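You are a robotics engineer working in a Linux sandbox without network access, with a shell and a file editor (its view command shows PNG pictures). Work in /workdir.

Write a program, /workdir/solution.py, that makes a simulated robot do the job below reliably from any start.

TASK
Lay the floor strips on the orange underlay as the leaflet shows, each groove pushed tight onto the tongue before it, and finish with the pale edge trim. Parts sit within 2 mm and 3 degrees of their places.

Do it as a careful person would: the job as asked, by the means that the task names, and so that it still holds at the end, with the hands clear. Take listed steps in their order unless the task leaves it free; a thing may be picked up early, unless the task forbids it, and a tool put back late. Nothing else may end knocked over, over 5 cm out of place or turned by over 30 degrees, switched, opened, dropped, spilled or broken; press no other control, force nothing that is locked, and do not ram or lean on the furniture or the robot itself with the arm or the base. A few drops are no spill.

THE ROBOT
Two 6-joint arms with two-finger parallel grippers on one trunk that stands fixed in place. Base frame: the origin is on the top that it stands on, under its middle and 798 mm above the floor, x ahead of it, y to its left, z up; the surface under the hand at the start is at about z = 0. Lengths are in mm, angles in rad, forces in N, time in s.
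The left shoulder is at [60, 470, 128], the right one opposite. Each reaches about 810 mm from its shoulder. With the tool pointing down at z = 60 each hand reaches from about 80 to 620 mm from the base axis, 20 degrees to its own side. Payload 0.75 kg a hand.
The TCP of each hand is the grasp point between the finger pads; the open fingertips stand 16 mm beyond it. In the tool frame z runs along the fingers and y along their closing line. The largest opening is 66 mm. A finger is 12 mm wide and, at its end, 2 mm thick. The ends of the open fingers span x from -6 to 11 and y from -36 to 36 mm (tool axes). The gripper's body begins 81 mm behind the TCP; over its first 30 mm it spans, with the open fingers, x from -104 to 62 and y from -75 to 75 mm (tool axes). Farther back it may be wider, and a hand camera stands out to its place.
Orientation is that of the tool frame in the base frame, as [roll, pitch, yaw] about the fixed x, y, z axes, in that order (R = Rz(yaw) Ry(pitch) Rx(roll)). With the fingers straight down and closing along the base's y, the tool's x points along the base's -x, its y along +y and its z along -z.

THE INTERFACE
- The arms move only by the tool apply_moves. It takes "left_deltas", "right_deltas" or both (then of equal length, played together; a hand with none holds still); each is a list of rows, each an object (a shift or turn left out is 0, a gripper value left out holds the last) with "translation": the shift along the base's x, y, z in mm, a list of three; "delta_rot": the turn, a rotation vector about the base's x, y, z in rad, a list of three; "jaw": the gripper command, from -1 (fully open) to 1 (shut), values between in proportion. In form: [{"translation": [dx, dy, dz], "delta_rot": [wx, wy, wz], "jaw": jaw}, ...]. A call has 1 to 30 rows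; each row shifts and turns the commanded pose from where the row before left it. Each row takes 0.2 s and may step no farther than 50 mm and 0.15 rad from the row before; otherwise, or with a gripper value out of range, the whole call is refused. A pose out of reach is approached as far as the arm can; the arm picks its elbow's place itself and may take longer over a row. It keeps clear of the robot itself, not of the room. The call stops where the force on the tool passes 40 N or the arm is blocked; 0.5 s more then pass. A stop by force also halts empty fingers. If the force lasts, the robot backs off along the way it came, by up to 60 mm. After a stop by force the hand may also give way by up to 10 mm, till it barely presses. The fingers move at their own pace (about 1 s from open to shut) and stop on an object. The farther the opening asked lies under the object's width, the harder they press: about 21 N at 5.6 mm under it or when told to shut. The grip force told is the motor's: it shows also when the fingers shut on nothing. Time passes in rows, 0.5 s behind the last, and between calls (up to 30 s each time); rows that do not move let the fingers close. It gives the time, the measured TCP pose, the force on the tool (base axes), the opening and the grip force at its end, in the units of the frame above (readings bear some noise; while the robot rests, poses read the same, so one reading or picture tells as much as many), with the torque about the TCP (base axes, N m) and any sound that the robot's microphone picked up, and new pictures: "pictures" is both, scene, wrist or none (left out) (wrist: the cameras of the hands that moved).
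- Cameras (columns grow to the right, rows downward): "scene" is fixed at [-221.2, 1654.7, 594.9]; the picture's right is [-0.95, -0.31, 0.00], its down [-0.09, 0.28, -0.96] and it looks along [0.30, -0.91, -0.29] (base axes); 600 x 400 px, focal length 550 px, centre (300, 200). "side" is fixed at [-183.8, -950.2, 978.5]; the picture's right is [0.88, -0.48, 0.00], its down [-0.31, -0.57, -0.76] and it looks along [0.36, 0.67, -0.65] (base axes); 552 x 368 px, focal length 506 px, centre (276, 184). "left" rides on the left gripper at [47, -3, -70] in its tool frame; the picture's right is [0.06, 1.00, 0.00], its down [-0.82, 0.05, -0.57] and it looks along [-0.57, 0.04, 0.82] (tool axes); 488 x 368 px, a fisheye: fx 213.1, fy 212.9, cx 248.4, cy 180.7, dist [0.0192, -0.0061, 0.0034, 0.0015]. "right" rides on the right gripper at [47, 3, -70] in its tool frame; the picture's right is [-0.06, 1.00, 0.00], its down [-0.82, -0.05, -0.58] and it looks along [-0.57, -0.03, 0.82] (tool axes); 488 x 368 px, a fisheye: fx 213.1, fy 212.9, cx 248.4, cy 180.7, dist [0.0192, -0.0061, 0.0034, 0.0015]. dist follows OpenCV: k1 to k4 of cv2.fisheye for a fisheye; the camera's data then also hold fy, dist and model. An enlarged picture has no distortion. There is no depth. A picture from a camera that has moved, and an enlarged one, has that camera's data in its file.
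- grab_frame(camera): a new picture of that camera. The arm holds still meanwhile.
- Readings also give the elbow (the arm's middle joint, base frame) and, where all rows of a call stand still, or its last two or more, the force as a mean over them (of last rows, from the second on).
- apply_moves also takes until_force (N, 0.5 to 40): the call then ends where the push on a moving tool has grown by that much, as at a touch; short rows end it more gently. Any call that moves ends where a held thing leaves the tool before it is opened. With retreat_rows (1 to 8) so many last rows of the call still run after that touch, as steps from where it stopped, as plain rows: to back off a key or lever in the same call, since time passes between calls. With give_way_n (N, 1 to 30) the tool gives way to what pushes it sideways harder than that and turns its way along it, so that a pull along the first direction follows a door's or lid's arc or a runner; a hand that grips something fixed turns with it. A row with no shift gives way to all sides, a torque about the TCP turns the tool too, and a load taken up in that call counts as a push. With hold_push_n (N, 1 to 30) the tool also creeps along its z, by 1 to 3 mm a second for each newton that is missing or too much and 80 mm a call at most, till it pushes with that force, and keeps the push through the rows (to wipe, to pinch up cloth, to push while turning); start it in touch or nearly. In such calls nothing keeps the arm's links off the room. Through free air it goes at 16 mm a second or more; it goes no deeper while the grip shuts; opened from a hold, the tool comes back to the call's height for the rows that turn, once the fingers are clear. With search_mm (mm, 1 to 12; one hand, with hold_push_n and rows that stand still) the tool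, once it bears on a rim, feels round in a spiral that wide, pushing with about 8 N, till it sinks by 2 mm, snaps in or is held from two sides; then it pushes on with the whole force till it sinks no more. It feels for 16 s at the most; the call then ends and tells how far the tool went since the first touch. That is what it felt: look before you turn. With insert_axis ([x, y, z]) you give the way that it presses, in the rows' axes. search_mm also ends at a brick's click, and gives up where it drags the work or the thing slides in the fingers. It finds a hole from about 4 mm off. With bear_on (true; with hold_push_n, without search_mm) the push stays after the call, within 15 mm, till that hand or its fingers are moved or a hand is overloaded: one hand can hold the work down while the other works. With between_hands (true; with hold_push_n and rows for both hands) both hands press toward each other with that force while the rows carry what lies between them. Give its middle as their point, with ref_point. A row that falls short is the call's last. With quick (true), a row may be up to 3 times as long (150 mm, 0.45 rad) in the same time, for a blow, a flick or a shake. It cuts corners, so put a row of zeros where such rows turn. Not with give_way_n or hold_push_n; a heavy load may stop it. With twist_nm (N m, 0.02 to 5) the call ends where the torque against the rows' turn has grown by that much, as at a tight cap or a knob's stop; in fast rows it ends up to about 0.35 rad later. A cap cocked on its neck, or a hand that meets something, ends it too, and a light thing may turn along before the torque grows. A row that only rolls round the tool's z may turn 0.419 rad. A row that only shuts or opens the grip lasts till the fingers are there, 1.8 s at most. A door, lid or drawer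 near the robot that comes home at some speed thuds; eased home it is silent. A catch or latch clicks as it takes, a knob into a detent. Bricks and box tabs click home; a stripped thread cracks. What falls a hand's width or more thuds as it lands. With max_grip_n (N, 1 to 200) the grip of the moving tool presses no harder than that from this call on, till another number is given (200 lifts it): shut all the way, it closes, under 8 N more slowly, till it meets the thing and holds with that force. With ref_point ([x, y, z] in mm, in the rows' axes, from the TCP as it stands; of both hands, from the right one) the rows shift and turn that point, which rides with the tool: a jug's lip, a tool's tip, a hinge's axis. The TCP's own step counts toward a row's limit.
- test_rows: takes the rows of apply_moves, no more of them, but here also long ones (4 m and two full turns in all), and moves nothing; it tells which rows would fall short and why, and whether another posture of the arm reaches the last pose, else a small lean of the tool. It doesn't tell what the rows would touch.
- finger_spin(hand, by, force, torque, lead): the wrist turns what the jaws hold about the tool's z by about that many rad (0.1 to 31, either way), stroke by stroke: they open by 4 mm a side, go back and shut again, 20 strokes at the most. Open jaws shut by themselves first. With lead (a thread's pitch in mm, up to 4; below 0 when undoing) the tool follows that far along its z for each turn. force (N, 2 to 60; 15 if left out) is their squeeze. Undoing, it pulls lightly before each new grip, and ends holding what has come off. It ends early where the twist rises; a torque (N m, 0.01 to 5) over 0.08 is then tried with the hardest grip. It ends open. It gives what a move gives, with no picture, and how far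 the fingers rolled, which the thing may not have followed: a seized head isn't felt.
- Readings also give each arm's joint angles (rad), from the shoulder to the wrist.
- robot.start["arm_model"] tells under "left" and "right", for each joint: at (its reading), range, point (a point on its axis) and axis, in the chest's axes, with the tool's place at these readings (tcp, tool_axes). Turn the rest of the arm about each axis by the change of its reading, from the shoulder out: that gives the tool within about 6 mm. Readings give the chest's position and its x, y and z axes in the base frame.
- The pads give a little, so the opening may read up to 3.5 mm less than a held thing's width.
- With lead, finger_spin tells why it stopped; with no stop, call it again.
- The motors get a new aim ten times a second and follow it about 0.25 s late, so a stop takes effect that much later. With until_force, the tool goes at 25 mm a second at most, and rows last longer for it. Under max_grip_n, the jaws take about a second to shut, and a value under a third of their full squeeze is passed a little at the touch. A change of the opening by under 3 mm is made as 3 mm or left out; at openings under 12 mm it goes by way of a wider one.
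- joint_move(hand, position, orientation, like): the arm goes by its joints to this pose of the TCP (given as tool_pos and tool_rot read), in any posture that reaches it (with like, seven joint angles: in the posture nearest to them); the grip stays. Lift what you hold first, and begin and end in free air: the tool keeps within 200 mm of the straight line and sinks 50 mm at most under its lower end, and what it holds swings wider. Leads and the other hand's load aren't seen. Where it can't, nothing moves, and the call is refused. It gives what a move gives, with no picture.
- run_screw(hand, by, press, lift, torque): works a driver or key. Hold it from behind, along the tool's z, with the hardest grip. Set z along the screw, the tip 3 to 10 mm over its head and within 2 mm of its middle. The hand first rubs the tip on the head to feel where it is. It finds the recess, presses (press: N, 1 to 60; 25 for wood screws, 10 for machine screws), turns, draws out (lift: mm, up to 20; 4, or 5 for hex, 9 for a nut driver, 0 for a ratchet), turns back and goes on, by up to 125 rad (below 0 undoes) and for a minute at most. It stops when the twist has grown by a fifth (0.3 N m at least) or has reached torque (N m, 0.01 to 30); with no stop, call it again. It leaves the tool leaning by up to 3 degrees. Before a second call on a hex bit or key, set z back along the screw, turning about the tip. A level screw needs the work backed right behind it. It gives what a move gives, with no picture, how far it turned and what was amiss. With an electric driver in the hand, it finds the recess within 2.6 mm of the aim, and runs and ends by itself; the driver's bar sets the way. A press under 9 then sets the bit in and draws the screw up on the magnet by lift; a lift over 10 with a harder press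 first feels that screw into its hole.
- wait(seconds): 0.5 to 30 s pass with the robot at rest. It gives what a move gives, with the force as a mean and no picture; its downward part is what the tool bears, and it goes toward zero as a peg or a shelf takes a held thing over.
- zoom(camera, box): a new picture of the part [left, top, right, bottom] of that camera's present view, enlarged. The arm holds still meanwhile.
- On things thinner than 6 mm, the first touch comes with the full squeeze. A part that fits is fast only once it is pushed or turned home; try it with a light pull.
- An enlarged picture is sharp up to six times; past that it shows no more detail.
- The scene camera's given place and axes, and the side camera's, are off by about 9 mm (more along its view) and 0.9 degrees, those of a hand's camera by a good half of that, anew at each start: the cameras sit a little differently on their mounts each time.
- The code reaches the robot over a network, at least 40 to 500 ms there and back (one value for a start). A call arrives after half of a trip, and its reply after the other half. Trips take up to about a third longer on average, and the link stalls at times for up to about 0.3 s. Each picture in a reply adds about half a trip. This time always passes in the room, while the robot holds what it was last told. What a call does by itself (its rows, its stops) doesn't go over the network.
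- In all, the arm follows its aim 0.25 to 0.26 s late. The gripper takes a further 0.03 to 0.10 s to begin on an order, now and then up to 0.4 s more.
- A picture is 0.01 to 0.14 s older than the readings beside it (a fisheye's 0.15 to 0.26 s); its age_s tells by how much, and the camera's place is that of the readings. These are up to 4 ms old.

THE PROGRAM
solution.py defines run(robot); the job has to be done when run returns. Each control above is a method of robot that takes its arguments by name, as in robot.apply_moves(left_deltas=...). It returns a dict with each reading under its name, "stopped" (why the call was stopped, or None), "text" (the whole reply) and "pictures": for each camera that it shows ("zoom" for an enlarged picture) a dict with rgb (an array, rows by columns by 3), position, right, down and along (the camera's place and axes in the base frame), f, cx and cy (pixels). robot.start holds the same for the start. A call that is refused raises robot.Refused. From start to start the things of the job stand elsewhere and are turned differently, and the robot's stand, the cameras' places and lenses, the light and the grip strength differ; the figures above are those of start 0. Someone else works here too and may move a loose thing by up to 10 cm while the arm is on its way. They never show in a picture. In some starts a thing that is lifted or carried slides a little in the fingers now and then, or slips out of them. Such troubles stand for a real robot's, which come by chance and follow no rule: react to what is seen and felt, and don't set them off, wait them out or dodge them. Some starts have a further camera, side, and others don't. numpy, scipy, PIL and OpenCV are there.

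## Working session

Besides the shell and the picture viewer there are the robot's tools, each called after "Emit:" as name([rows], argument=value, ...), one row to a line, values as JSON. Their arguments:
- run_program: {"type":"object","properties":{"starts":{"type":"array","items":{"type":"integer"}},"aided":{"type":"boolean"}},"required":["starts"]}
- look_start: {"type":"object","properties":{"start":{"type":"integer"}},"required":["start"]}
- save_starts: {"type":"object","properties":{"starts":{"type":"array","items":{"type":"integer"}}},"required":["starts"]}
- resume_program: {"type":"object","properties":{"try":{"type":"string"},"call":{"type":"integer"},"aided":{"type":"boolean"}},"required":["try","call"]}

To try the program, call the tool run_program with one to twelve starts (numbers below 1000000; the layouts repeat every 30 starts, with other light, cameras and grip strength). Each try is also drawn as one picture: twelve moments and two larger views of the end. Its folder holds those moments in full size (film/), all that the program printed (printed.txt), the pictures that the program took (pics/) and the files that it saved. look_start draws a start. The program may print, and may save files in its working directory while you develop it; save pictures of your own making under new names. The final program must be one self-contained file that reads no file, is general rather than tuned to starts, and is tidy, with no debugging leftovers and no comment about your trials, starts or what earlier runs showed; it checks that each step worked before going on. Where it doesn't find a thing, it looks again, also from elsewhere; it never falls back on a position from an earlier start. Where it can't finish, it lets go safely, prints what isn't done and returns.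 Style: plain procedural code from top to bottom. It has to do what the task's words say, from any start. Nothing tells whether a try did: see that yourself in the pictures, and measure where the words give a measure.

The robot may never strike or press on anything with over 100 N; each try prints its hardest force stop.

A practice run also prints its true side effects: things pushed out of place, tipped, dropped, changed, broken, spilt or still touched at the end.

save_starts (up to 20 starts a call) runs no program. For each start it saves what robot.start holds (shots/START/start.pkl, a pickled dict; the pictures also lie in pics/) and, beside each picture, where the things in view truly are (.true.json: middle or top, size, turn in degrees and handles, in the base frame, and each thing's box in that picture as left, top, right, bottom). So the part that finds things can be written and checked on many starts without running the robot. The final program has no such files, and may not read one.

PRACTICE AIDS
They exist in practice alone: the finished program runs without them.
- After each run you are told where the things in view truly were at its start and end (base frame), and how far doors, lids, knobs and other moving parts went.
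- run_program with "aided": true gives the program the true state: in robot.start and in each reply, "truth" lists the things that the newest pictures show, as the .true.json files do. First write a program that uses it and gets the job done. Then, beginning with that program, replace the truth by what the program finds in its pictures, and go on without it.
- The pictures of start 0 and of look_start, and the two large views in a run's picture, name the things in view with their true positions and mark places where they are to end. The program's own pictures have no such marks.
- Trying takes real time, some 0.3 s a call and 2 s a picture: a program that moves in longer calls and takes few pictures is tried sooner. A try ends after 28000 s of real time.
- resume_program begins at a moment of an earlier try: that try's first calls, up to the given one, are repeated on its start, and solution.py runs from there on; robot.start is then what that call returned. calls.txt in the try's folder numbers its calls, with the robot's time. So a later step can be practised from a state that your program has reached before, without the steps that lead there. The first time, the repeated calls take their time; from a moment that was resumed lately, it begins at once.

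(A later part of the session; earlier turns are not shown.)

```bash
cd /workdir && cat src/d_bay.py src/e_part.py src/f_plan.py
```

```text
# ---------------------------------------------------------------- the bay

ORANGE, BRIGHT = (1.2, -1.5, 0.0), (0.58, 0.58, 0.58)


def bay_sites(view, bay, front):
    """The edges of the bay that a view can show while the underlay is bare up to y = front, and the colour that falls off at each."""
    eye = carry(np.linalg.inv(bay), view["camera"][:3, 3])
    front = front - 4 - THICK * max(eye[1] - front, 0) / max(eye[2] - THICK, 20)
    inner, outer = edge((-135, -BAY_Y, 0), (135, -BAY_Y, 0), (0, -1, 0), 10), []
    for column in range(-2, 3):
        x = column * SLOT_PITCH
        for near, far in SLOTS[column % 2]:
            for side in (-1, 1):
                inner += edge((x + side * SLOT_HALF, near + 5, 0), (x + side * SLOT_HALF, far - 5, 0), (-side, 0, 0), 14)
            inner += edge((x - 1, near, 0), (x + 1, near, 0), (0, 1, 0), 2) + edge((x - 1, far, 0), (x + 1, far, 0), (0, -1, 0), 2)
    for side in (-1, 1):
        z = RAIL_Z if side * eye[0] > RAIL_X else 0
        inner += edge((side * RAIL_X, -128, z), (side * RAIL_X, 80, z), (side, 0, 0), 10)
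        if side * eye[0] < BAY_X:
            outer += edge((side * BAY_X, -128, RAIL_Z), (side * BAY_X, 90, RAIL_Z), (side, 0, 0), 10)
    if eye[1] < BAY_Y:
        outer += edge((-150, BAY_Y, WALL_Z), (150, BAY_Y, WALL_Z), (0, 1, 0), 10)
    inner = [site for site in inner if site[1] < front]
    return np.array(inner + outer), np.array([ORANGE] * len(inner) + [BRIGHT] * len(outer))


def fit_bay(view, bay, front, reaches, freedom):
    """Moves the bay from a guess till its edges lie on those of a view; freedom is how far each of its six ways may be off.

    Gives the pose, the share of the edges in view that were found, and their number.
    """
    sites, falling = bay_sites(view, bay, front)
    pose, each, stiffness = bay, np.arange(len(sites)), 1 / np.square(freedom)
    for reach in reaches:
        step, colours, usable, slopes = look_across(view, pose, sites, reach, 41)
        strength = -np.einsum("nmc,nc->nm", np.gradient(colours, axis=1), falling) / (colours.mean((1, 2))[:, None] + 12) / step
        peaks, seen = crests(strength, usable), usable[:, 18:23].all(1)
        best = np.clip((peaks * np.exp(-np.linspace(-1.2, 1.2, 41) ** 2)).argmax(1), 1, 39)
        before, top, after = (strength[each, best + k] for k in (-1, 0, 1))
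        offset = (best - 20 + np.clip(0.5 * (before - after) / np.minimum(before - 2 * top + after, -1e-9), -0.5, 0.5)) * step[:, 0]
        trust = np.clip(peaks[each, best] / 0.03 - 0.3, 0, 1) * seen
        room = np.maximum(0.3 * reach * np.linalg.norm(slopes[:, :3], axis=1), 0.5)
        change = np.zeros(6)
        for _ in range(4):
            weight = trust / (1 + ((slopes @ change - offset) / room) ** 2) ** 2 / room ** 2
            change = np.linalg.solve(slopes.T @ (slopes * weight[:, None]) + np.diag(stiffness),
                                     slopes.T @ (weight * offset) - stiffness * difference(bay, pose))
        pose = pose @ nudge(change)
    found = ((trust > 0.2) & (np.abs(slopes @ change - offset) < 1.5 * room)).sum()
    return pose, found / max(seen.sum(), 30), found


def ground_grid(middle, half, z, step):
    """The points of a level square; its rows run along y and its columns along x."""
    x, y = np.meshgrid(*(np.arange(-half, half + step / 2, step) + m for m in middle[:2]))
    return np.stack([x, y, np.full(x.shape, float(z))], -1)


def orangeness(view, points):
    """How orange the view is at the points, and which of them it shows."""
    pixels = project(view, points)
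    red, green, _ = np.moveaxis(sample(view["image"], pixels), -1, 0) + 8
    return (red - green) / (red + green), sample(view["clear"], pixels) > 0


def is_orange(points, front):
    """Which points of the bay's frame lie on bare underlay."""
    x, y = points[..., 0], points[..., 1]
    bare = (np.abs(x) < RAIL_X) & (y > -BAY_Y) & (y < front)
    for column in range(-2, 3):
        for near, far in SLOTS[column % 2]:
            bare &= (np.abs(x - column * SLOT_PITCH) > SLOT_HALF) | (y < near) | (y > far)
    return bare


def detail(values, known, step):
    """Keeps the changes over about a centimetre in a map with gaps."""
    known = known.astype(np.float32)
    fine, coarse = (cv2.GaussianBlur(values.astype(np.float32) * known, (0, 0), size / step)
                    / (cv2.GaussianBlur(known, (0, 0), size / step) + 1e-3) for size in (3.0, 16.0))
    return (fine - coarse) * known


def bay_likeness(view, bay, front):
    """How well the orange in a view agrees with the bare underlay of a bay at this pose, from -1 to 1."""
    grid = ground_grid((0, 0), BAY_X, 0, 2.0)[12:-12]
    orange, known = orangeness(view, carry(bay, grid))
    seen, expected = detail(orange, known, 2.0), detail(is_orange(grid, front), known, 2.0)
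    return (seen * expected).sum() / (np.linalg.norm(seen) * np.linalg.norm(expected) + 1e-9)


def search_bay(view, middle, front):
    """Finds the bay anywhere in a view by the pattern of its bare underlay.  Gives what fit_bay gives."""
    step, half = 3.0, 180.0
    grid = ground_grid(middle, 360.0, UNDERLAY_Z, step)
    seen = detail(*orangeness(view, grid), step)
    guesses = []
    for angle in np.arange(0, 2 * np.pi, np.radians(4)):
        points = carry(turn(z=-angle), ground_grid((0, 0), half, 0, step))
        known = (np.abs(points[..., 0]) < BAY_X) & (np.abs(points[..., 1]) < BAY_Y + 12)
        score = cv2.matchTemplate(seen, detail(is_orange(points, front), known, step), cv2.TM_CCORR)
        for row, column in np.argwhere(score == ndimage.maximum_filter(score, 9)):
            guesses.append((score[row, column], shift(*grid[row + int(half / step), column + int(half / step)]) @ turn(z=angle)))
    tried = []
    for _, guess in sorted(guesses, key=lambda entry: -entry[0])[:150]:
        if len(tried) < 12 and all(np.linalg.norm(difference(other, guess) * [1, 1, 1, 100, 100, 100]) > 18 for other in tried):
            tried.append(guess)
    best = best_bay(view, tried, front)[0]
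    return best_bay(view, [best @ way @ shift(y=y) for way in (np.eye(4), shift(y=front - BAY_Y) @ turn(z=np.pi))
                           for y in (0, -10, 10, -22, 22)], front)


def best_bay(view, guesses, front):
    """Fits the bay from each rough guess and keeps the likeliest fit."""
    fits = [fit_bay(view, guess, front, (12, 9, 6, 4, 3, 2), (25, 25, 15, 0.08, 0.08, 0.1)) for guess in guesses]
    return max(fits, key=lambda result: bay_likeness(view, result[0], front) * result[2] ** 0.25)


def calibrate(arms, sightings, bay):
    """Finds the joint offsets and camera mounts with which all sightings show the bay at one place; gives that place."""
    corners = box((-100, 100), (-100, 100), (0,))
    spread = np.tile(np.r_[[0.03] * 6, [3.5] * 3, [0.008] * 3], 2)

    def misses(values):
        place = level(bay, UNDERLAY_Z) @ nudge([*values[24:26], 0, 0, 0, values[26]])
        errors = dict(zip(HANDS, (values[:24] * spread).reshape(2, 12)))
        seen = [forward(hand, view["q"] + errors[hand][:6]) @ nudge(errors[hand][6:]) @ view["mount"]
                @ np.linalg.inv(view["camera"]) @ pose for hand, view, pose in sightings]
        return np.r_[np.ravel([carry(pose, corners) - carry(place, corners) for pose in seen]), values[:24]]

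    values = least_squares(misses, np.zeros(27), loss="soft_l1", f_scale=1.5, ftol=1e-4, x_scale="jac").x
    for hand, errors in zip(HANDS, (values[:24] * spread).reshape(2, 12)):
        arms[hand]["offsets"], arms[hand]["mount_error"] = errors[:6], nudge(errors[6:])
    return level(bay, UNDERLAY_Z) @ nudge([*values[24:26], 0, 0, 0, values[26]])


# ---------------------------------------------------------------- the parts

LYING = (3, 3, 5, 0.025, 0.04, 0.03)    # how far the pose of a part may be off a rough sighting
KNOWN = (2, 2.5, 2.5, 0.02, 0.02, 0.025)    # and off a close one


def part_box(kind, margin=0.0):
    half = LENGTH[kind] / 2 + margin
    return box((-half, half), (-WIDTH[kind] / 2 - TONGUE[kind] - margin, WIDTH[kind] / 2 + margin), (-THICK, 0))


def part_sites(view, kind, pose):
    """The edges of a part that a view can tell apart, and for each site the side of the top face that it is on, or -1."""
    eye = carry(np.linalg.inv(pose), view["camera"][:3, 3])
    half = np.array([LENGTH[kind], WIDTH[kind], 0]) / 2
    sites, sides = [], []
    for side, outward in enumerate(np.array([(1, 0, 0), (-1, 0, 0), (0, 1, 0), (0, -1, 0)], float)):
        along = np.abs(outward[[1, 0, 2]]) * (half - 3)
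        slant = (eye @ outward - half @ np.abs(outward)) / max(eye[2], 20)
        tongue = [(TONGUE[kind], 5.3), (TONGUE[kind], 10)] if outward[1] < 0 and TONGUE[kind] else []
        shown = -np.inf
        for out, down in [(0, 0), *tongue, (0, THICK)]:
            if out + down * slant > shown + 2:
                shown, middle = out + down * slant, outward * (half + out) - (0, 0, down)
                sites += edge(middle - along, middle + along, outward, 5 if outward[0] else 8)
                sides += [-1 if down else side] * (len(sites) - len(sides))
    return np.array(sites), np.array(sides)


def fit_part(view, kind, guess, freedom):
    """Finds a part near a guess with a crowd of poses that gathers where the most edges are met.

    Freedom is how far each of its six ways is likely to be off.  Gives a part with its pose, the merit of that pose
    beside others, a score from 0 to 1 for how well the view shows its whole outline, the points of that outline
    that lie on edges, and whether they are enough to pin the part down.
    """
    chance, pose = np.random.default_rng(0), guess
    for spread, blurs in ((freedom, np.geomspace(1.6, 0.6, 10)), (np.minimum(freedom, (1.5, 1, 1, 0.03, 0.02, 0.015)), np.geomspace(0.7, 0.4, 6))):
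        sites, sides = part_sites(view, kind, pose)
        reach, each, offset = 2.5 * max(spread[:2]) + 4, np.arange(len(sites)), difference(guess, pose)
        step, colours, usable, slopes = look_across(view, pose, sites, reach, 101)
        worth = crests(np.linalg.norm(np.gradient(tinted(colours), axis=1), axis=2) / step - 0.015, usable)
        worth /= worth + 0.03
        crowd = chance.standard_t(4, (3000, 6)) * spread
        for blur in 50 * blurs / reach:
            near = np.max([np.roll(worth, k, 1) * np.exp(-0.5 * (k / blur) ** 2) for k in range(-int(3 * blur), int(3 * blur) + 1)], 0)
            near = np.where(usable, near, 0.25)
            near[:, [0, -1]] = 0
            met = near[each, np.clip(crowd @ (slopes / step).T + 50.5, 0, 100).astype(int)]
            merit = (met - 0.25).sum(1) - 1.5 * np.log1p(np.square((crowd + offset) / freedom) / 2).sum(1)
            best = np.argsort(-merit)[:150]
            scatter = chance.multivariate_normal(np.zeros(6), np.cov(crowd[best].T), 1200) * chance.choice([0.15, 0.4, 1], (1200, 1))
            crowd = np.r_[crowd[best], np.repeat(crowd[best], 8, 0) + scatter]
        pose = pose @ nudge(crowd[0])
    seen = [usable[:, 48:53].all(1) & (sides == side) for side in range(4)]
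    shares = np.array([met[best[0], side].mean() if side.sum() >= 3 else 0.4 for side in seen])
    return {"kind": kind, "pose": pose, "merit": merit[best[0]], "score": (shares.min() + shares.mean()) / 2,
            "outline": carry(pose, sites[(sides >= 0) & (met[best[0]] > 0.5), :3]),
            "pinned": bool(shares[2:].min() > 0.45 and shares[:2].max() >= 0.4), "sided": False}


def fit_either_way(view, kind, guess, freedom):
    """Fits a part with its groove on either side; the likelier one comes first."""
    return sorted((fit_part(view, kind, guess @ turn(z=way), freedom) for way in (0, np.pi)), key=lambda part: -part["merit"])


def fit_leaning(view, kind, guess):
    """Fits a part that lies as guessed or, if that is much likelier, leans on something."""
    leaning = max((fit_either_way(view, kind, guess @ turn(*tilt), (4, 4, 6, 0.06, 0.07, 0.04))[0]
                   for tilt in ((0.25, 0), (-0.25, 0), (0, 0.18), (0, -0.18), (0, 0.42), (0, -0.42))), key=lambda part: part["merit"])
    lying = fit_either_way(view, kind, guess, LYING)[0]
    return leaning if leaning["merit"] > lying["merit"] + 3 else lying


def ridges(plan, known):
    """How plainly a map shows an edge that runs along its rows near each point, from 0 to 1."""
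    fall = cv2.blur(np.gradient(plan, axis=0), (7, 1))
    strength = np.sqrt(cv2.transform(fall * fall, np.ones((1, 3))))
    worth = np.maximum(strength - 0.03, 0) * (strength == cv2.dilate(strength, np.ones((3, 1))))
    worth /= worth + 0.03
    return np.where(known, np.maximum(cv2.dilate(worth, np.ones((3, 1))), 0.8 * cv2.dilate(worth, np.ones((5, 1)))), np.float32(0.5))


def outlines(view, middle, half, z):
    """Looks for plain, warm-coloured rectangles of the parts' sizes about the height z.  Gives them as parts, the plainest first."""
    step = 1.6
    grid = ground_grid((0, 0), half, 0, step)
    pixels, centre = project(view, grid + (*middle[:2], z)), [(len(grid) - 1) / 2] * 2
    whole = np.dstack([tinted(sample(view["image"], pixels)), cv2.erode(sample(view["clear"], pixels), np.ones((3, 3)))])
    found = []
    for angle in range(0, 180, 3):
        turned = cv2.warpAffine(whole, cv2.getRotationMatrix2D(centre, angle, 1), grid.shape[:2])
        plan, known = turned[..., :3], turned[..., 3] > 0.99
        lengthwise, crosswise = ridges(plan, known), ridges(plan.swapaxes(0, 1), known.T).T
        plain = np.where(known, plan[..., 0] - plan[..., 2] > 0.2, np.float32(0.6)) - (lengthwise + crosswise) / 2
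        for kind in LENGTH:
            x, y = round(LENGTH[kind] / 2 / step), round(WIDTH[kind] / 2 / step)
            sides, ends = cv2.blur(lengthwise, (2 * x - 5, 1)), cv2.blur(crosswise, (1, 2 * y - 5))
            four = [np.roll(sides, y, 0), np.roll(sides, -y, 0), np.roll(ends, x, 1), np.roll(ends, -x, 1)]
            split = cv2.dilate(cv2.blur(crosswise * known, (1, 2 * y - 7)), np.ones((1, 2 * x - 13)))
            score = (np.min(four, 0) + np.mean(four, 0)) / 2 + cv2.blur(plain, (2 * x - 9, 2 * y - 9)) - 1 - 0.4 * split
            for row, column in np.argwhere((score > 0.22) & (score == cv2.dilate(score, np.ones((9, 9))))):
                pose = shift(*middle[:2], z) @ turn(z=np.radians(angle)) @ shift(*grid[row, column])
                found.append({"kind": kind, "pose": pose, "score": float(score[row, column])})
    found = [part for kind in LENGTH for part in best_apart([part for part in found if part["kind"] == kind])]
    return sorted(found, key=lambda part: -part["score"])[:40]


def overlap(part, other):
    """Whether two parts would lie partly over the same ground."""
    core = np.linspace((10 - LENGTH[part["kind"]] / 2, 0, 0), (LENGTH[part["kind"]] / 2 - 10, 0, 0), 12)
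    x, y, _ = np.abs(carry(np.linalg.inv(other["pose"]) @ part["pose"], core)).T
    return ((x < LENGTH[other["kind"]] / 2) & (y < WIDTH[other["kind"]] / 2 + 6)).any()


def best_apart(parts):
    """Of parts that overlap, keeps the one with the best score."""
    kept = []
    for part in sorted(parts, key=lambda part: -part["score"]):
        if not any(overlap(part, other) for other in kept):
            kept.append(part)
    return kept


def is_wood(view, part):
    """Whether the top of a part has the colour of wood, rather than of red paint or grey board."""
    pixels = project(view, carry(part["pose"], ground_grid((0, 0), 9, 0, 3) * (LENGTH[part["kind"]] / 30, 1, 1)))
    shown = sample(view["clear"], pixels) > 0
    if not shown.any():
        return False
    red, green, blue = np.median(np.log(sample(view["image"], pixels)[shown] + 12), axis=0)
    return green - blue > max(0.35 * (red - green), 0.05)


def flank_shade(view, pose, side):
    """How much darker the middle of a flank of the trim is than its foot; the groove makes it so.  None if it isn't in view."""
    x, z = np.meshgrid(np.arange(-30, 30.0), np.arange(4, -19, -0.5))
    pixels = project(view, carry(pose, np.stack([x, np.full(x.shape, side * WIDTH["trim"] / 2), z], -1)))
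    shown = sample(view["clear"], pixels).all(0)
    if shown.sum() < 15:
        return None
    shade = np.median(np.log(sample(view["image"], pixels).mean(2) + 12)[:, shown], 1)
    top = np.diff(shade[:17]).argmin() + 1
    return shade[top + 22:top + 27].mean() - shade[top + 12:top + 19].mean()


def seam_width(view, pose, kind):
    """How far apart the outermost plain edges lie at the back of a part; a tight seam shows as a hairline."""
    sites = np.array(edge((-25, WIDTH[kind] / 2, 0), (25, WIDTH[kind] / 2, 0), (0, 1, 0), 10))
    step, colours, usable, slopes = look_across(view, pose, sites, 6, 101)
    strength = crests(np.linalg.norm(np.gradient(tinted(colours), axis=1), axis=2) / step, usable)
    plain = strength >= np.maximum(0.3 * strength.max(1, keepdims=True), 0.04)
    return float(np.median([np.ptp(np.flatnonzero(row)) * size if row.any() else 0.0 for row, size in zip(plain, step[:, 0] / slopes[:, 1])]))


# ---------------------------------------------------------------- planning

def places():
    """Where the parts belong, in the bay's frame and in the order of laying."""
    found, y = [], STARTER_Y
    for number, row in enumerate(ROWS):
        x = -LENGTH["trim"] / 2
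        for index, kind in enumerate(row):
            found.append({"kind": kind, "pose": shift(x + LENGTH[kind] / 2, y - WIDTH[kind] / 2, THICK), "row": number + 1,
                          "first": index == 0, "last": index == len(row) - 1, "front": y - TONGUE["long"]})
            x += LENGTH[kind]
        y -= WIDTH[row[0]]
    return found


def bodies(job, but=None):
    """What stands in the work area, as poses with the corners of a box."""
    found = [(job["bay"], box(x, y, (-UNDERLAY_Z, z))) for x, y, z in (
        ((-BAY_X, BAY_X), (-BAY_Y, BAY_Y), 0), ((-BAY_X, BAY_X), (WALL_Y, BAY_Y), WALL_Z),
        ((-RAIL_X, RAIL_X), (STARTER_Y - TONGUE["long"], WALL_Y), THICK),
        ((-BAY_X, -RAIL_X), (-BAY_Y, BAY_Y), RAIL_Z), ((RAIL_X, BAY_X), (-BAY_Y, BAY_Y), RAIL_Z))]
    found += [(job["bay"] @ place["pose"], part_box(place["kind"])) for place in job["laid"]]
    return found + [(part["pose"], part_box(part["kind"])) for part in job["loose"] if part is not but]


def hand_points(width):
    """Points on the fingers and the gripper's body, in the tool's frame."""
    points = [(x, side * y, FINGER_TIP - height) for height in (2, 8, 14, 22, 32, 44, 56, 75) for side in (-1, 1)
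              for x in (-6 - 0.3 * height, 6 + 0.15 * height) for y in (width / 2, width / 2 + 4 + np.tan(TAPER) * height)]
    return np.array(points + [(x, y, -81) for x in (-104, -50, 0, 62) for y in (-75, -25, 25, 75)] + [(70, 0, -58)], float)


def crowding(points, obstacles):
    """How deep points reach into obstacles, past the end of the work area and toward the trunk, in all."""
    depth = max((points[:, 0] - 0.5 * points[:, 2]).max() - WORK_X, 0) / 4 + max(TRUNK - np.hypot(*points.T[:2]).min(), 0) / 4
    for pose, corners in obstacles:
        local = (points - pose[:3, 3]) @ pose[:3, :3]
        depth += max(np.minimum(local - corners[0], corners[-1] - local).min(1).max(), 0)
    return depth


def strain(hand, pose, width, obstacles):
    """The cost of working at a pose and of coming down on it; infinite if the arm can't."""
    if not (reachable(hand, pose) and reachable(hand, shift(z=25) @ pose)):
        return np.inf
    stretch = max(np.linalg.norm(wrist_reach(hand, pose)) - 540, 0) / 30
    return stretch ** 2 + crowding(carry(pose, hand_points(width)), obstacles)


def open_width(kind):
    return WIDTH[kind] + TONGUE[kind] + 12


def fingertips(way, lean):
    """The pose of the TCP when the lower corner of the fingertips is level with the origin."""
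    return shift(z=4 * abs(np.sin(lean))) @ turn(z=way) @ turn(y=lean) @ DOWN @ shift(z=-FINGER_TIP)


def grips(kind):
    """The ways to hold a part by its long sides, as a cost and the pose of the TCP in the part's frame."""
    return [(20 * lean ** 2 + abs(x) / 12, shift(x, -TONGUE[kind] / 2, 1 - THICK) @ fingertips(way, lean))
            for x in {"short": (0, -12, 12), "long": (0, -30, 30), "trim": (0, -45, 45)}[kind]
            for way in (0, np.pi) for lean in (0, -0.15, 0.15, -0.3, 0.3, -0.43, -0.55)]


def best_push(job, hand, place):
    """The cost and, in the part's frame, the pose in which shut fingers touch the middle of its front."""
    kind, obstacles = place["kind"], bodies(job)
    options = []
    for roll in (0, 0.2, 0.4, -0.2):
        touch = shift(0, -WIDTH[kind] / 2 - TONGUE[kind] - 2 - 7 * np.tan(TAPER - roll), (4.0 if TONGUE[kind] else 6.0) - THICK) @ turn(x=roll)
        for pose, lean in [(touch @ fingertips(way, lean), lean) for way in (0, np.pi) for lean in (0, -0.15, 0.15, -0.3, 0.3, -0.45)]:
            effort = sum(strain(hand, job["bay"] @ place["pose"] @ shift(y=y) @ pose, 0, obstacles) for y in (-SET_BACK - 8, 6)) / 2
            options.append((effort + 10 * lean ** 2 + 10 * roll ** 2 + (roll < 0), pose))
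    return min(options, key=lambda option: option[0])


def pusher(job, hand, place):
    """The cost, hand and pose for pushing a part home that this hand has laid."""
    options = [(cost + 8 * (other != hand), other, pose) for other in HANDS for cost, pose in [best_push(job, other, place)]]
    return min(options, key=lambda option: option[0])


def entry(place):
    """The pose, in the bay's frame, in which a part is lowered beside the rail or its neighbour.

    The last part of a row is tipped, so that its far end clears the other rail.
    """
    half = LENGTH[place["kind"]] / 2
    near = 2.5 if place["first"] else 5.0
    far = RAIL_Z + 3.5 if place["last"] else near
    return place["pose"] @ shift(6, -SET_BACK, (near + far) / 2) @ turn(y=(near - far) / (2 * half))


def laying_costs(job, hand, place):
    """For each grip, the cost of laying a part with it and pushing it home."""
    push, obstacles = pusher(job, hand, place)[0], bodies(job)
    poses = entry(place), place["pose"] @ shift(-8, -SET_BACK)
    return np.array([push + cost + sum(strain(hand, job["bay"] @ pose @ grip, open_width(place["kind"]) - 5, obstacles) for pose in poses) / 2
                     for cost, grip in grips(place["kind"])])


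def holding_costs(hand, kind, pose, obstacles):
    """For each grip, the cost of taking a part up from a pose or putting it down there."""
    return np.array([strain(hand, pose @ grip, open_width(kind), obstacles) for _, grip in grips(kind)])


def resting_places(job, part, place):
    """Poses in the bay's frame where a part can lie for a while: on the bare underlay or on the finished rows."""
    kind, obstacles = part["kind"], bodies(job, part)
    outline = np.concatenate([np.linspace(part_box(kind, 8)[k], part_box(kind, 8)[k + 4], 15) for k in (0, 2)]) + (0, 0, 1)
    found = []
    for x in (-80, -40, 0, 40, 80):
        for y in (-90, -60, -30, 0, 30, 60):
            for angle in np.arange(4) * np.pi / 2:
                on_rows = y - 28 > place["front"]
                pose = shift(x, y, THICK * (1 + on_rows)) @ turn(z=angle)
                if crowding(carry(job["bay"] @ pose, outline), obstacles) == 0:
                    found.append(pose)
    return found


def plan(job, part, place):
    """Chooses how to bring a part toward its place: (hand, grip, resting place or None if it is laid at once), or None."""
    kind, obstacles = part["kind"], bodies(job, part)
    others = dict(job, loose=[other for other in job["loose"] if other is not part])
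    taking = {hand: holding_costs(hand, kind, part["pose"], obstacles) for hand in HANDS}
    laying = {hand: laying_costs(others, hand, place) for hand in HANDS}
    options = [(taking[hand] + laying[hand], hand, None) for hand in HANDS]
    if min(costs.min() for costs, _, _ in options) > 12:
        awkward = np.array([cost for cost, _ in grips(kind)])
        for spot in resting_places(job, part, place):
            resting = {hand: holding_costs(hand, kind, job["bay"] @ spot, obstacles) for hand in HANDS}
            onward = min((resting[hand] + laying[hand]).min() for hand in HANDS)
            options += [(taking[hand] + awkward + resting[hand] + onward + 10, hand, spot) for hand in HANDS]
    costs, hand, spot = min(options, key=lambda option: option[0].min())
    return (hand, grips(kind)[costs.argmin()][1], spot) if np.isfinite(costs.min()) else None


def viewpoint(hand, target, distance, yaws, back):
    """A pose in which the fingers point down at a target, as steeply as the arm's reach allows, drawn back toward the camera."""
    x, y = (shoulder(hand) - target)[:2] / np.linalg.norm((shoulder(hand) - target)[:2])
    options = [(abs(slant), shift(*target) @ turn(-y * slant, x * slant) @ turn(z=yaw) @ DOWN @ shift(back, 0, -distance))
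               for slant in np.arange(-0.3, 0.8, 0.05) for yaw in yaws]
    options = [(20 * slant + crowding(carry(pose, hand_points(66)), []), pose) for slant, pose in options if reachable(hand, pose)]
    return min(options, key=lambda option: option[0])[1] if options else None


def nearer_hand(pose):
    return "left" if pose[1, 3] > 0 else "right"
```

```bash
cd /workdir && cat src/g_look.py src/h_work.py; cat dev/hook_log.py dev/lg.py
```

```text
# ---------------------------------------------------------------- looking round

def look(job, hand):
    picture = job["robot"].grab_frame(camera=hand)["pictures"][hand]
    return make_view(job["arms"][hand], picture, read_pose(job["reply"], hand), opening(job, hand))


def look_at(job, hand, target, distance, yaws, back=0.0):
    """Takes a picture of a point from about that distance, or None if the hand can't get there."""
    pose = viewpoint(hand, np.array(target, float), distance, yaws, back)
    return look(job, hand) if pose is not None and travel(job, hand, pose, 66) else None


def enlarge(job, hand, view, points):
    """An enlarged picture of the part of a view in which the points lie."""
    pixels = project(view, points)
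    size = view["picture"]["rgb"].shape[1::-1]
    low = np.clip(pixels.min(0), 0, np.subtract(size, 40))
    frame = np.r_[low, np.clip(pixels.max(0), low + 40, size)].round().astype(int).tolist()
    picture = job["robot"].zoom(camera=hand, box=frame)["pictures"]["zoom"]
    return make_view(job["arms"][hand], picture, read_pose(job["reply"], hand), opening(job, hand))


def find_bay(job, hand, front, near):
    """Looks for the bay from above, from several places if need be.  Gives the view and the pose that it shows, or None."""
    for x, y, yaw in ((0, 0, 0), (60, 60, 0.8), (-50, 0, -0.8), (40, -70, 1.6), (0, 120, -1.6)):
        view = look_at(job, hand, (near[0] + x, near[1] + y * SIDE[hand], UNDERLAY_Z), 210, [yaw * SIDE[hand]])
        if view:
            pose, share, _ = search_bay(view, near, front)
            if share > 0.6 and bay_likeness(view, pose, front) > 0.55:
                return view, pose
    return None


def measure_bay(job):
    """Looks at the empty bay in many postures of both arms, to learn its place and the errors of the arms' readings."""
    front, sightings = places()[0]["front"], []
    for hand in HANDS:
        found = find_bay(job, hand, front, (330, 0) if job["bay"] is None else job["bay"][:2, 3])
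        if not found:
            return False
        sightings.append((hand, *found))
        job["bay"] = calibrate(job["arms"], sightings, found[1])
        for x, y, distance, yaw in ((-20, 10, 100, 1.3), (50, 50, 90, 0.5), (-60, 30, 100, -0.5), (30, 40, 110, -1.6), (40, 50, 130, -2.6)):
            view = look_at(job, hand, job["bay"][:3, 3] + (x, y * SIDE[hand], 0), distance, [yaw * SIDE[hand]])
            if view:
                pose, share, _ = best_bay(view, [job["bay"] @ shift(*way) for way in ((0, 0), (-10, 0), (10, 0), (0, 10), (0, -10))], front)
                if share > 0.6 and bay_likeness(view, pose, front) > 0.6:
                    sightings.append((hand, view, pose))
                    job["bay"] = calibrate(job["arms"], sightings, job["bay"])
    return True


def follow_bay(job, view, place):
    """Corrects the bay's pose by a view, also if the bay has been moved; tells whether the view shows it well enough."""
    view = dict(view, clear=view["clear"].copy())
    for pose, corners in bodies(job)[5:]:
        hide(view, carry(pose, corners))
    pose, share, _ = fit_bay(view, job["bay"], place["front"], (5, 3, 2), (4, 4, 1, 0.006, 0.006, 0.02))
    if share < 0.5:
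        pose, share, _ = search_bay(view, job["bay"][:2, 3], place["front"])
        if share < 0.65 or bay_likeness(view, pose, place["front"]) < 0.6:
            return False
    job["bay"] = level(pose, UNDERLAY_Z)
    return True


def in_bay(job, pose):
    return bool((np.abs(difference(job["bay"], pose)[:2]) < (BAY_X, BAY_Y)).all())


def apart(pose, other):
    return np.linalg.norm((pose - other)[:2, 3])


def fixed_edges(job):
    """Points along the edges of the bay and of the floor that is laid in it."""
    boxes = [corners for _, corners in bodies(job)[:5]] + [box((-RAIL_X, RAIL_X), (STARTER_Y, WALL_Y), (0, THICK))]
    for place in job["laid"]:
        x, y = LENGTH[place["kind"]] / 2, WIDTH[place["kind"]] / 2
        boxes += [carry(place["pose"], box((-x, x), (-y, y), (-THICK, 0))), carry(place["pose"], box((-x, x), (-y - 5, -y), (-10, -5)))]
    boxes += [box((column * SLOT_PITCH - SLOT_HALF, column * SLOT_PITCH + SLOT_HALF), ends, (0, 0))
              for column in range(-2, 3) for ends in SLOTS[column % 2]]
    return carry(job["bay"], [site[:3] for corners in boxes for k in range(8) for bit in (1, 2, 4) if not k & bit
                              for site in edge(corners[k], corners[k + bit], (0, 0, 0), 2)])


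def sighted_parts(job, view, middle, half, heights, sought=None):
    """The loose parts that a view shows round a point, at about these heights.

    What is made up of the edges of the bay and of its floor is left out.  Parts of the kind sought get a closer look.
    """
    rough = [part for z in heights for part in outlines(view, middle, half, z) if is_wood(view, part)]
    found = [fit_either_way(view, part["kind"], part["pose"], LYING)[0] for part in rough]
    fixed = cKDTree(project(view, fixed_edges(job)))

    def is_loose(part):
        new = (fixed.query(project(view, part["outline"]))[0] > 2.5).sum()
        floor = UNDERLAY_Z if in_bay(job, part["pose"]) else 0
        return part["pinned"] and new > 0.3 * (LENGTH[part["kind"]] / 4 + 14) and floor + 6 < part["pose"][2, 3] < floor + 50

    near = [part for part in rough if part["kind"] == sought and np.linalg.norm(part["pose"][:2, 3] - middle) < 125]
    found += [fit_leaning(view, sought, part["pose"]) for part in sorted(near, key=lambda part: -part["score"])[:8]]
    return [part for part in found if part["score"] > (0.3 if part["kind"] == sought else 0.48) and is_loose(part)]


def note_parts(job, found):
    """Enters sighted parts in the list of loose ones, unless they were seen better before."""
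    job["loose"] = best_apart(job["loose"] + found)


def forget(job, part):
    job["loose"] = [other for other in job["loose"] if other is not part]


def survey(job, hand):
    """Looks over one side of the work area, each time in another way, and lists its loose parts afresh."""
    rounds = job["arms"][hand]["surveys"]
    spots = [[(300, 350, 0), (400, 350, 0), (500, 350, 0)],
             [(330, 60, 1.6), (380, 200, 1.6), (400, 340, 1.6), (400, 480, 1.6)],
             [(220, 250, 0.6), (450, 130, -0.6), (520, 320, 0.6), (400, 520, -0.6), (250, 450, 0), (330, 30, 0)]][rounds % 3]
    job["arms"][hand]["surveys"] += 1
    found = []
    for x, y, yaw in spots:
        target = np.array([x, y * SIDE[hand] + job["bay"][1, 3] / 2])
        view = look_at(job, hand, (*target, BOARD_Z), 235, [yaw * -SIDE[hand]])
        found += sighted_parts(job, view, target, 300, HEIGHTS if rounds else HEIGHTS[:1]) if view else []
    job["loose"] = [part for part in job["loose"] if nearer_hand(part["pose"]) != hand]
    note_parts(job, found)


def tongue_side(job, hand, view, part):
    """Turns a strip's frame so that its tongue is where an enlarged picture shows it; tells whether that is plain."""
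    close = enlarge(job, hand, view, carry(part["pose"], box((-42, 42), (-42, 42), (0,))))
    rough = fit_either_way(view, part["kind"], part["pose"], KNOWN)
    best, other = sorted((fit_part(close, part["kind"], fit["pose"], (1, 2.5, 3, 0.02, 0.02, 0.02)) for fit in rough), key=lambda fit: -fit["merit"])
    part["pose"] = best["pose"]
    return best["merit"] > other["merit"] + 2


def flank_view(job, part, side):
    """An enlarged picture of one flank of the trim, with the trim's pose in it, or None if no hand gets there."""
    above = level(part["pose"], max(part["pose"][2, 3] + 70, CLEAR_Z))
    poses = [above @ shift(x, side * y) @ turn(z=way) @ DOWN @ shift(-35) for y in (125, 90) for x in (0, -60, 60) for way in (0, np.pi, -side * np.pi / 2)]
    for hand in sorted(HANDS, key=lambda hand: hand != nearer_hand(part["pose"])):
        for pose in poses:
            if strain(hand, pose, 66, []) < 3 and travel(job, hand, pose, 66):
                view = look(job, hand)
                pose = fit_part(view, "trim", part["pose"], KNOWN)["pose"]
                close = enlarge(job, hand, view, carry(pose, box((-45, 45), (-25, 25), (-20, 5))))
                return close, fit_part(close, "trim", pose, (0.1, 1.5, 1.5, 0.005, 0.01, 0.01))["pose"]
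    return None


def groove_side(job, part):
    """Turns the trim's frame so that its groove is where its flanks show it; tells whether that is plain."""
    shades = []
    for side in (1, -1):
        seen = flank_view(job, part, side)
        shade = flank_shade(*seen, side) if seen else None
        shades.append(0.07 if shade is None else shade)
    part["pose"] = part["pose"] @ turn(z=np.pi * (shades[1] > shades[0]))
    return abs(shades[0] - shades[1]) > 0.06 and max(shades) > 0.05


def examine(job, part):
    """Finds a part again from close by and sees which side has the groove; tells whether its pose and side are known."""
    kind, misses = part["kind"], 0
    for aside in (0, 18, -18, 0, 18, -18):
        hand, yaw = nearer_hand(part["pose"]), heading(part["pose"]) + 1.1 * misses
        distance = 170 if misses else 120 if kind == "trim" else 75
        view = look_at(job, hand, carry(part["pose"], (0, aside, 0)), distance, [yaw, yaw + np.pi], max(LENGTH[kind] - 130, 0) / 2)
        forget(job, part)
        found = sighted_parts(job, view, part["pose"][:2, 3], 220, HEIGHTS if misses else [part["pose"][2, 3]], kind) if view else []
        found += [fit for fit in fit_either_way(view, kind, part["pose"], LYING) if fit["score"] > 0.5] if view else []
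        same = [fit for fit in best_apart(found) if fit["kind"] == kind and apart(fit["pose"], part["pose"]) < 125
                and not any(other["kind"] == kind and apart(fit["pose"], other["pose"]) < 16 for other in job["loose"])]
        if not same:
            note_parts(job, [fit for fit in found if fit["score"] > 0.65])
            misses += 1
            if misses > 3 or any(overlap(part, fit) and fit["score"] > 0.7 for fit in found if part["score"] > 0):
                return False
            continue
        fit = min(same, key=lambda fit: apart(fit["pose"], part["pose"]) - 100 * fit["score"])
        centred, misses = apart(fit["pose"], part["pose"]) < 22 and overlap(fit, part) and not misses, 0
        part.update(fit, score=1.0)
        note_parts(job, [part] + [fit for fit in found if fit["score"] > 0.65])
        if centred and (groove_side(job, part) if kind == "trim" else tongue_side(job, hand, view, part)):
            part["sided"] = True
            return True
    return False


def seam_gap(job, hand, place, part):
    """Looks at a part in its row and updates its pose.  Gives how wide the seam behind it is, or None if it isn't there."""
    kind, yaw = place["kind"], heading(job["bay"])
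    for aside in (12, -12):
        view = look_at(job, hand, carry(job["bay"] @ place["pose"], (0, aside, 0)), 70, [yaw, yaw + np.pi])
        if not view:
            continue
        follow_bay(job, view, dict(place, front=place["front"] - WIDTH[kind] * (kind != "trim")))
        home = job["bay"] @ place["pose"]
        fit = max((fit_part(view, kind, home @ shift(y=y), (1.5, 3, 1.5, 0.01, 0.01, 0.02)) for y in (0, -9, -SET_BACK)), key=lambda fit: fit["merit"])
        if fit["pinned"]:
            part["pose"], gap = fit["pose"], -difference(home, fit["pose"])[1]
            if gap > 3:
                return gap
            return max(seam_width(enlarge(job, hand, view, carry(home, box((-35, 35), (-15, 45), (0,)))), fit["pose"], kind) - 0.8, 0.0)
    return None


# ---------------------------------------------------------------- handling a part

def holds(job, hand, kind):
    return WIDTH[kind] - 8 < opening(job, hand) < WIDTH[kind] + TONGUE[kind] + 4


def pick(job, hand, part, grip):
    """Takes a part up.  Gives the pose of the TCP in the part's frame, or None if the hand is empty."""
    kind = part["kind"]
    if not travel(job, hand, shift(z=THICK + 12) @ part["pose"] @ grip, open_width(kind)):
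        return None
    fit = fit_part(look(job, hand), kind, part["pose"], np.multiply(KNOWN, (0.3 if kind == "trim" else 1, 1, 1, 1, 1, 1)))
    if not fit["pinned"] or np.abs(difference(part["pose"], fit["pose"])[:3]).max() > 9:
        return None
    goal = fit["pose"] @ grip
    if abs(difference(tool(job, hand), goal)[1]) > 2.5:
        settle(job, hand, shift(z=THICK + 6) @ goal)
    if not move(job, hand, goal, 8) or tool(job, hand)[2, 3] > goal[2, 3] + 6:
        return None
    if tool(job, hand)[2, 3] > goal[2, 3] + 1.5:
        move(job, hand, shift(z=goal[2, 3] - tool(job, hand)[2, 3]) @ goal, touching=True)
    set_jaws(job, hand, 0)
    if not holds(job, hand, kind):
        set_jaws(job, hand, open_width(kind))
        return None
    x, _, z, _, pitch, _ = difference(fit["pose"], tool(job, hand) @ np.linalg.inv(grip))
    return shift(x, 0, z) @ turn(y=pitch) @ grip


def hover(job, hand, place, grip, target):
    """Carries the part to above a pose in the bay, and looks how it sits in the fingers and where the bay is.

    Gives the grip as it now is, or None if the part is gone.
    """
    kind = place["kind"]
    for _ in range(2):
        arrived = travel(job, hand, raised(job["bay"] @ target @ grip))
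        if not holds(job, hand, kind):
            return None
        if arrived:
            break
    view, fits = look(job, hand), []
    for angle in (0, -0.15, 0.15, -0.3, 0.3, -0.45, 0.45):
        pivot = view["tool"] @ shift(z=8) @ turn(y=angle) @ shift(z=-8)
        fits.append(fit_part(view, kind, pivot @ np.linalg.inv(grip), (3, 1, 2.5, 0.015, 0.04, 0.015)))
        fits[-1]["merit"] -= 2.5 * (angle != 0)
    fit = max(fits, key=lambda fit: fit["merit"])
    hide(view, carry(fit["pose"], part_box(kind, 2)))
    follow_bay(job, view, place)
    return np.linalg.inv(fit["pose"]) @ view["tool"] if fit["pinned"] else grip


def release(job, hand, kind):
    """Lets go of a part and lifts the hand off it."""
    set_jaws(job, hand, open_width(kind) - 4)
    move(job, hand, shift(z=30) @ tool(job, hand), 12)


def rest(job, hand, place, grip, spot):
    """Puts the held part down on a resting place.  Gives the pose in which it was left, or None if it fell."""
    grip = hover(job, hand, place, grip, spot)
    if grip is None:
        return None
    goal = job["bay"] @ spot @ grip
    if move(job, hand, shift(z=12) @ goal, 15):
        move(job, hand, shift(z=-1.5) @ goal, 5, touching=True)
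    if not holds(job, hand, place["kind"]):
        return None
    pose = level(tool(job, hand) @ np.linalg.inv(grip), UNDERLAY_Z + spot[2, 3])
    release(job, hand, place["kind"])
    return pose


def insert(job, hand, place, grip):
    """Lowers the held part into its row and slides it up to the rail or its neighbour; tells whether it lies flat there."""
    home, goal = job["bay"] @ place["pose"], job["bay"] @ entry(place) @ grip
    if strain(hand, goal, open_width(place["kind"]) - 5, bodies(job)) > 25:
        return False
    if not (settle(job, hand, shift(z=18) @ goal) and move(job, hand, goal, 6) and tool(job, hand)[2, 3] < goal[2, 3] + 4):
        return False
    if not (holds(job, hand, place["kind"]) and shove(job, hand, -home[:3, 0], 4, 18, 3.2)):
        return False
    pressed = difference(home, job["arms"][hand]["goal"] @ np.linalg.inv(grip))[0]
    move(job, hand, home @ shift(pressed + 1, -SET_BACK, -2.5) @ grip, 4, touching=True)
    x, _, z, _, _, _ = difference(home, tool(job, hand) @ np.linalg.inv(grip))
    return holds(job, hand, place["kind"]) and z < 4 and abs(x) < 8


def bring(job, hand, part, place, grip, spot):
    """Takes the held part to its row or, if told so or if it won't go in, to a resting place, and lets go of it.

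    Updates the part's pose; tells whether it was left in its row.
    """
    kind = part["kind"]
    for _ in range(3 * (spot is None)):
        seen = hover(job, hand, place, grip, entry(place))
        if seen is None:
            break
        grip = seen
        if insert(job, hand, place, grip):
            release(job, hand, kind)
            part["pose"] = job["bay"] @ place["pose"] @ shift(-1, -SET_BACK)
            return True
    if spot is None and holds(job, hand, kind):
        spot = min(resting_places(job, part, place), key=lambda spot: strain(hand, job["bay"] @ spot @ grip, open_width(kind), bodies(job)))
    pose = rest(job, hand, place, grip, spot) if holds(job, hand, kind) else None
    if pose is None:
        pose = tool(job, hand) @ np.linalg.inv(grip)
        part.update(pose=level(pose, (UNDERLAY_Z if in_bay(job, pose) else BOARD_Z) + THICK), sided=False, score=0.0)
    else:
        part["pose"] = pose
    return False


def lies_in_row(job, hand, place, part):
    """Looks whether a part that was just let go lies flat before its place."""
    move(job, hand, raised(tool(job, hand)), width=66)
    fit = fit_part(look(job, hand), part["kind"], part["pose"], (2.5, 3, 2, 0.015, 0.03, 0.04))
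    x, y, z, _, pitch, yaw = difference(job["bay"] @ place["pose"], fit["pose"])
    part.update(pose=fit["pose"], sided=False)
    return fit["pinned"] and abs(x) < 5 and abs(y + SET_BACK) < 9 and z + abs(pitch) * LENGTH[part["kind"]] / 2 < 7 and abs(yaw) < 0.12


def push_home(job, hand, place, part):
    """Pushes a part's groove onto the tongue before it with the shut fingers, harder each time, till the seam is tight.

    Gives the gap that is left, or None if the part is no longer in its row.
    """
    _, hand, touch = pusher(job, hand, place)
    gap = -difference(job["bay"] @ place["pose"], part["pose"])[1]
    for lag in (3.2, 4.5, 6.0):
        start = job["bay"] @ place["pose"] @ shift(y=-gap - 8) @ touch
        if travel(job, hand, shift(z=22) @ start, 0) and settle(job, hand, start, 8):
            shove(job, hand, job["bay"][:3, 1], gap + 4, gap + 18, lag)
            move(job, hand, shift(*-6 * job["bay"][:3, 1]) @ tool(job, hand))
        gap = seam_gap(job, hand, place, part)
        if gap is None or gap < TIGHT:
            break
    return gap


def next_part(job, kind, doubts):
    """The loose part of a kind to take next, or None.  One in the bay goes first, and one that gave trouble last."""
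    def cost(part):
        ease = min(holding_costs(hand, kind, part["pose"], bodies(job, part)).min() for hand in HANDS)
        trouble = sum(apart(part["pose"], pose) < 20 for pose in doubts)
        return np.inf if trouble > 3 else min(ease, 40) + 25 * trouble - 20 * (part["score"] or 5) - 100 * in_bay(job, part["pose"])

    stock = [part for part in job["loose"] if part["kind"] == kind and cost(part) < np.inf]
    return min(stock, key=cost, default=None)


def lay(job, place):
    """Fetches a part of the right kind and lays it in a place.  Gives the gap that is left behind it, or None if it isn't laid."""
    doubts = []
    for _ in range(20):
        part = next_part(job, place["kind"], doubts)
        if part is None:
            doubts = doubts[::2]
            survey(job, min(HANDS, key=lambda hand: job["arms"][hand]["surveys"]))
            continue
        route = plan(job, part, place) if part["sided"] or examine(job, part) else None
        grip = pick(job, route[0], part, route[1]) if route else None
        if grip is None:
            doubts.append(part["pose"])
            part["sided"] = False
            continue
        hand, _, spot = route
        forget(job, part)
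        if bring(job, hand, part, place, grip, spot) and lies_in_row(job, hand, place, part):
            gap = push_home(job, hand, place, part)
            if gap is not None and gap < 3:
                return gap
        job["loose"].append(part)
    return None


def run(robot):
    job = {"robot": robot, "reply": robot.start, "bay": None, "loose": [], "laid": [], "arms": {}}
    for hand in HANDS:
        job["arms"][hand] = {"hand": hand, "offsets": np.zeros(6), "mount_error": np.eye(4), "lead": np.zeros((2, 6)), "surveys": 0,
                             "command": read_pose(robot.start, hand), "goal": read_pose(robot.start, hand), "known": False, "parked": False}
    if measure_bay(job):
        for hand in HANDS[::-1]:
            survey(job, hand)
        for place in places():
            gap = lay(job, place)
            if gap is None:
                break
            if gap >= TIGHT:
                print(f"Not done: the seam behind the {place['kind']} part of row {place['row']} is still {gap:.1f} mm wide.")
            job["laid"].append(place)
    else:
        print("Not done: the sample bay was not found.")
    for hand in HANDS:
        park(job, hand)
    for place in places()[len(job["laid"]):]:
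        print(f"Not done: the {place['kind']} part of row {place['row']} is not in its place.")


# ======================= development only
import pickle, time, traceback
OUT = open('out.txt', 'w'); LOG = []; DEV = {}
np.set_printoptions(precision=1, suppress=True, linewidth=200)
def say(*a): print('t%.0f' % DEV['job']['reply']['t'] if 'job' in DEV else '', *a, file=OUT, flush=True)
def six(d): return np.array(d) * [1, 1, 1, 57.3, 57.3, 57.3]
def short(x):
    if isinstance(x, np.ndarray) and x.shape == (4, 4): return '[%.1f %.1f %.1f y%.0f]' % (*x[:3, 3], np.degrees(heading(x)))
    if isinstance(x, dict): return '{%s %s}' % (x.get('kind', ''), short(x['pose']) if 'pose' in x else '')
    if isinstance(x, (tuple, list)): return '(' + ' '.join(short(y) for y in x[:4]) + ')'
    if isinstance(x, float): return '%.2f' % x
    return str(x)
def pack(view):
    v = {k: x for k, x in view.items() if k not in ('image', 'clear')}
    v['picture'] = dict(view['picture'], rgb=cv2.imencode('.png', view['picture']['rgb'])[1]); v['clear'] = cv2.imencode('.png', view['clear'])[1]
    return v
def record(tag, view, **kw):
    job = DEV['job']
    LOG.append(dict(tag=tag, view=pack(view), t=job['reply']['t'], bay=job['bay'], laid=len(job['laid']), truth=DEV.get('truth'), call=DEV['calls'], **kw))
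def trace(name):
    f = globals()[name]
    def g(*a, **k):
        DEV['job'] = a[0]; DEV.setdefault('stack', []).append(name)
        r = f(*a, **k); DEV['stack'].pop()
        say(' ' * len(DEV['stack']) + name, *[short(x) for x in a[1:]], '->', short(r), '#%d' % DEV['calls']); return r
    globals()[name] = g
for name in 'find_bay measure_bay survey examine plan pick hover rest insert lies_in_row push_home lay'.split(): trace(name)
_look, _enlarge, _move, _play, _fit_part, _follow_bay, _survey, _run = look, enlarge, move, play, fit_part, follow_bay, survey, run
def look(job, hand):
    v = _look(job, hand); record(DEV['stack'][-1] if DEV['stack'] else '', v, hand=hand); return v
def enlarge(job, hand, view, points):
    v = _enlarge(job, hand, view, points); record('zoom', v, hand=hand); return v
def play(job, hand, rows):
    ok = _play(job, hand, rows)
    if not ok: say('   STOP', job['reply']['stopped'], [l for l in job['reply']['text'].split('\n') if 'reach' in l])
    return ok
def move(job, hand, goal, step=35.0, touching=False, width=None):
    ok = _move(job, hand, goal, step, touching, width)
    if DEV['stack'] and DEV['stack'][-1] in ('pick', 'insert', 'push_home', 'rest') and goal[2, 3] < 80:
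        e = (tool(job, hand) - goal)[:3, 3]
        if DEV['stack'][-1] != 'pick': e = e @ job['bay'][:3, :3]
        say('      .', hand[0], 'T' if touching else 'f', goal[:3, 3], 'err', e, six(difference(goal, tool(job, hand)))[3:], 'F', np.array(job['reply'][hand + '_wrist_force']) @ job['bay'][:3, :3], 'op', opening(job, hand))
    return ok
def fit_part(view, kind, pose, *a, **k):
    r = _fit_part(view, kind, pose, *a, **k)
    if DEV['stack'] and DEV['stack'][-1] in ('pick', 'hover', 'lies_in_row'):
        say('     fit', six(difference(pose, r[0])), '%.2f' % r[1]); LOG[-1].update(kind=kind, guess=pose, pose=r[0])
    return r
def follow_bay(job, view, place):
    b = job['bay']; r = _follow_bay(job, view, place); say('     bay', six(difference(b, job['bay']))[[0, 1, 5]], r); return r
def survey(job, hand):
    _survey(job, hand); say('   loose', *['%s%.2f(%d,%d,%d)' % (p['kind'][0], p['score'], *p['pose'][:3, 3]) for p in job['loose']])
class Spy:
    def __init__(self, robot): self.robot = robot; self.start = robot.start; self.Refused = robot.Refused; DEV['calls'] = 0
    def __getattr__(self, name):
        def call(**k):
            r = getattr(self.robot, name)(**k); DEV['calls'] += 1
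            if r.get('truth') is not None and name == 'grab_frame': DEV['truth'] = r['truth']
            return r
        return call
def run(robot):
    try: _run(Spy(robot))
    except Exception: say(traceback.format_exc()); print(traceback.format_exc()[-600:])
    say('END'); pickle.dump(LOG, open('log.pkl', 'wb'))
import sys,time,pickle,glob; sys.path.insert(0,'/workdir/dev')
from data import grid
for f in sorted(glob.glob('/workdir/src/[a-h]_*.py')): exec(open(f).read())
np.set_printoptions(precision=2,suppress=True,linewidth=200)
def six(d): return np.array(d)*[1,1,1,57.3,57.3,57.3]
def log(run): return pickle.load(open(f'/workdir/runs/{run}/log.pkl','rb'))
def V(e):
    v=dict(e['view']);v['picture']=dict(v['picture'],rgb=cv2.imdecode(v['picture']['rgb'],1));v['clear']=cv2.imdecode(v['clear'],0)
    v['image']=cv2.GaussianBlur(v['picture']['rgb'].astype(np.float32),(0,0),.7);return v
def show(v,items=(),k=1,gain=None,txt=''):
    im=v['picture']['rgb'].copy()
    if gain: im=np.clip(255*(im/255.)**gain,0,255).astype(np.uint8)
    im[v['clear']==0]=im[v['clear']==0]*.7+[0,0,50]
    if k!=1: im=cv2.resize(im,None,fx=k,fy=k,interpolation=cv2.INTER_CUBIC)
    for pose,sites,col in items:
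        for q in project(v,carry(pose,sites[:,:3])): cv2.circle(im,(int((q[0]+.5)*k*16),int((q[1]+.5)*k*16)),20,col,-1,cv2.LINE_AA,4)
    cv2.putText(im,txt,(4,14),0,.5,(255,255,255));return im
```

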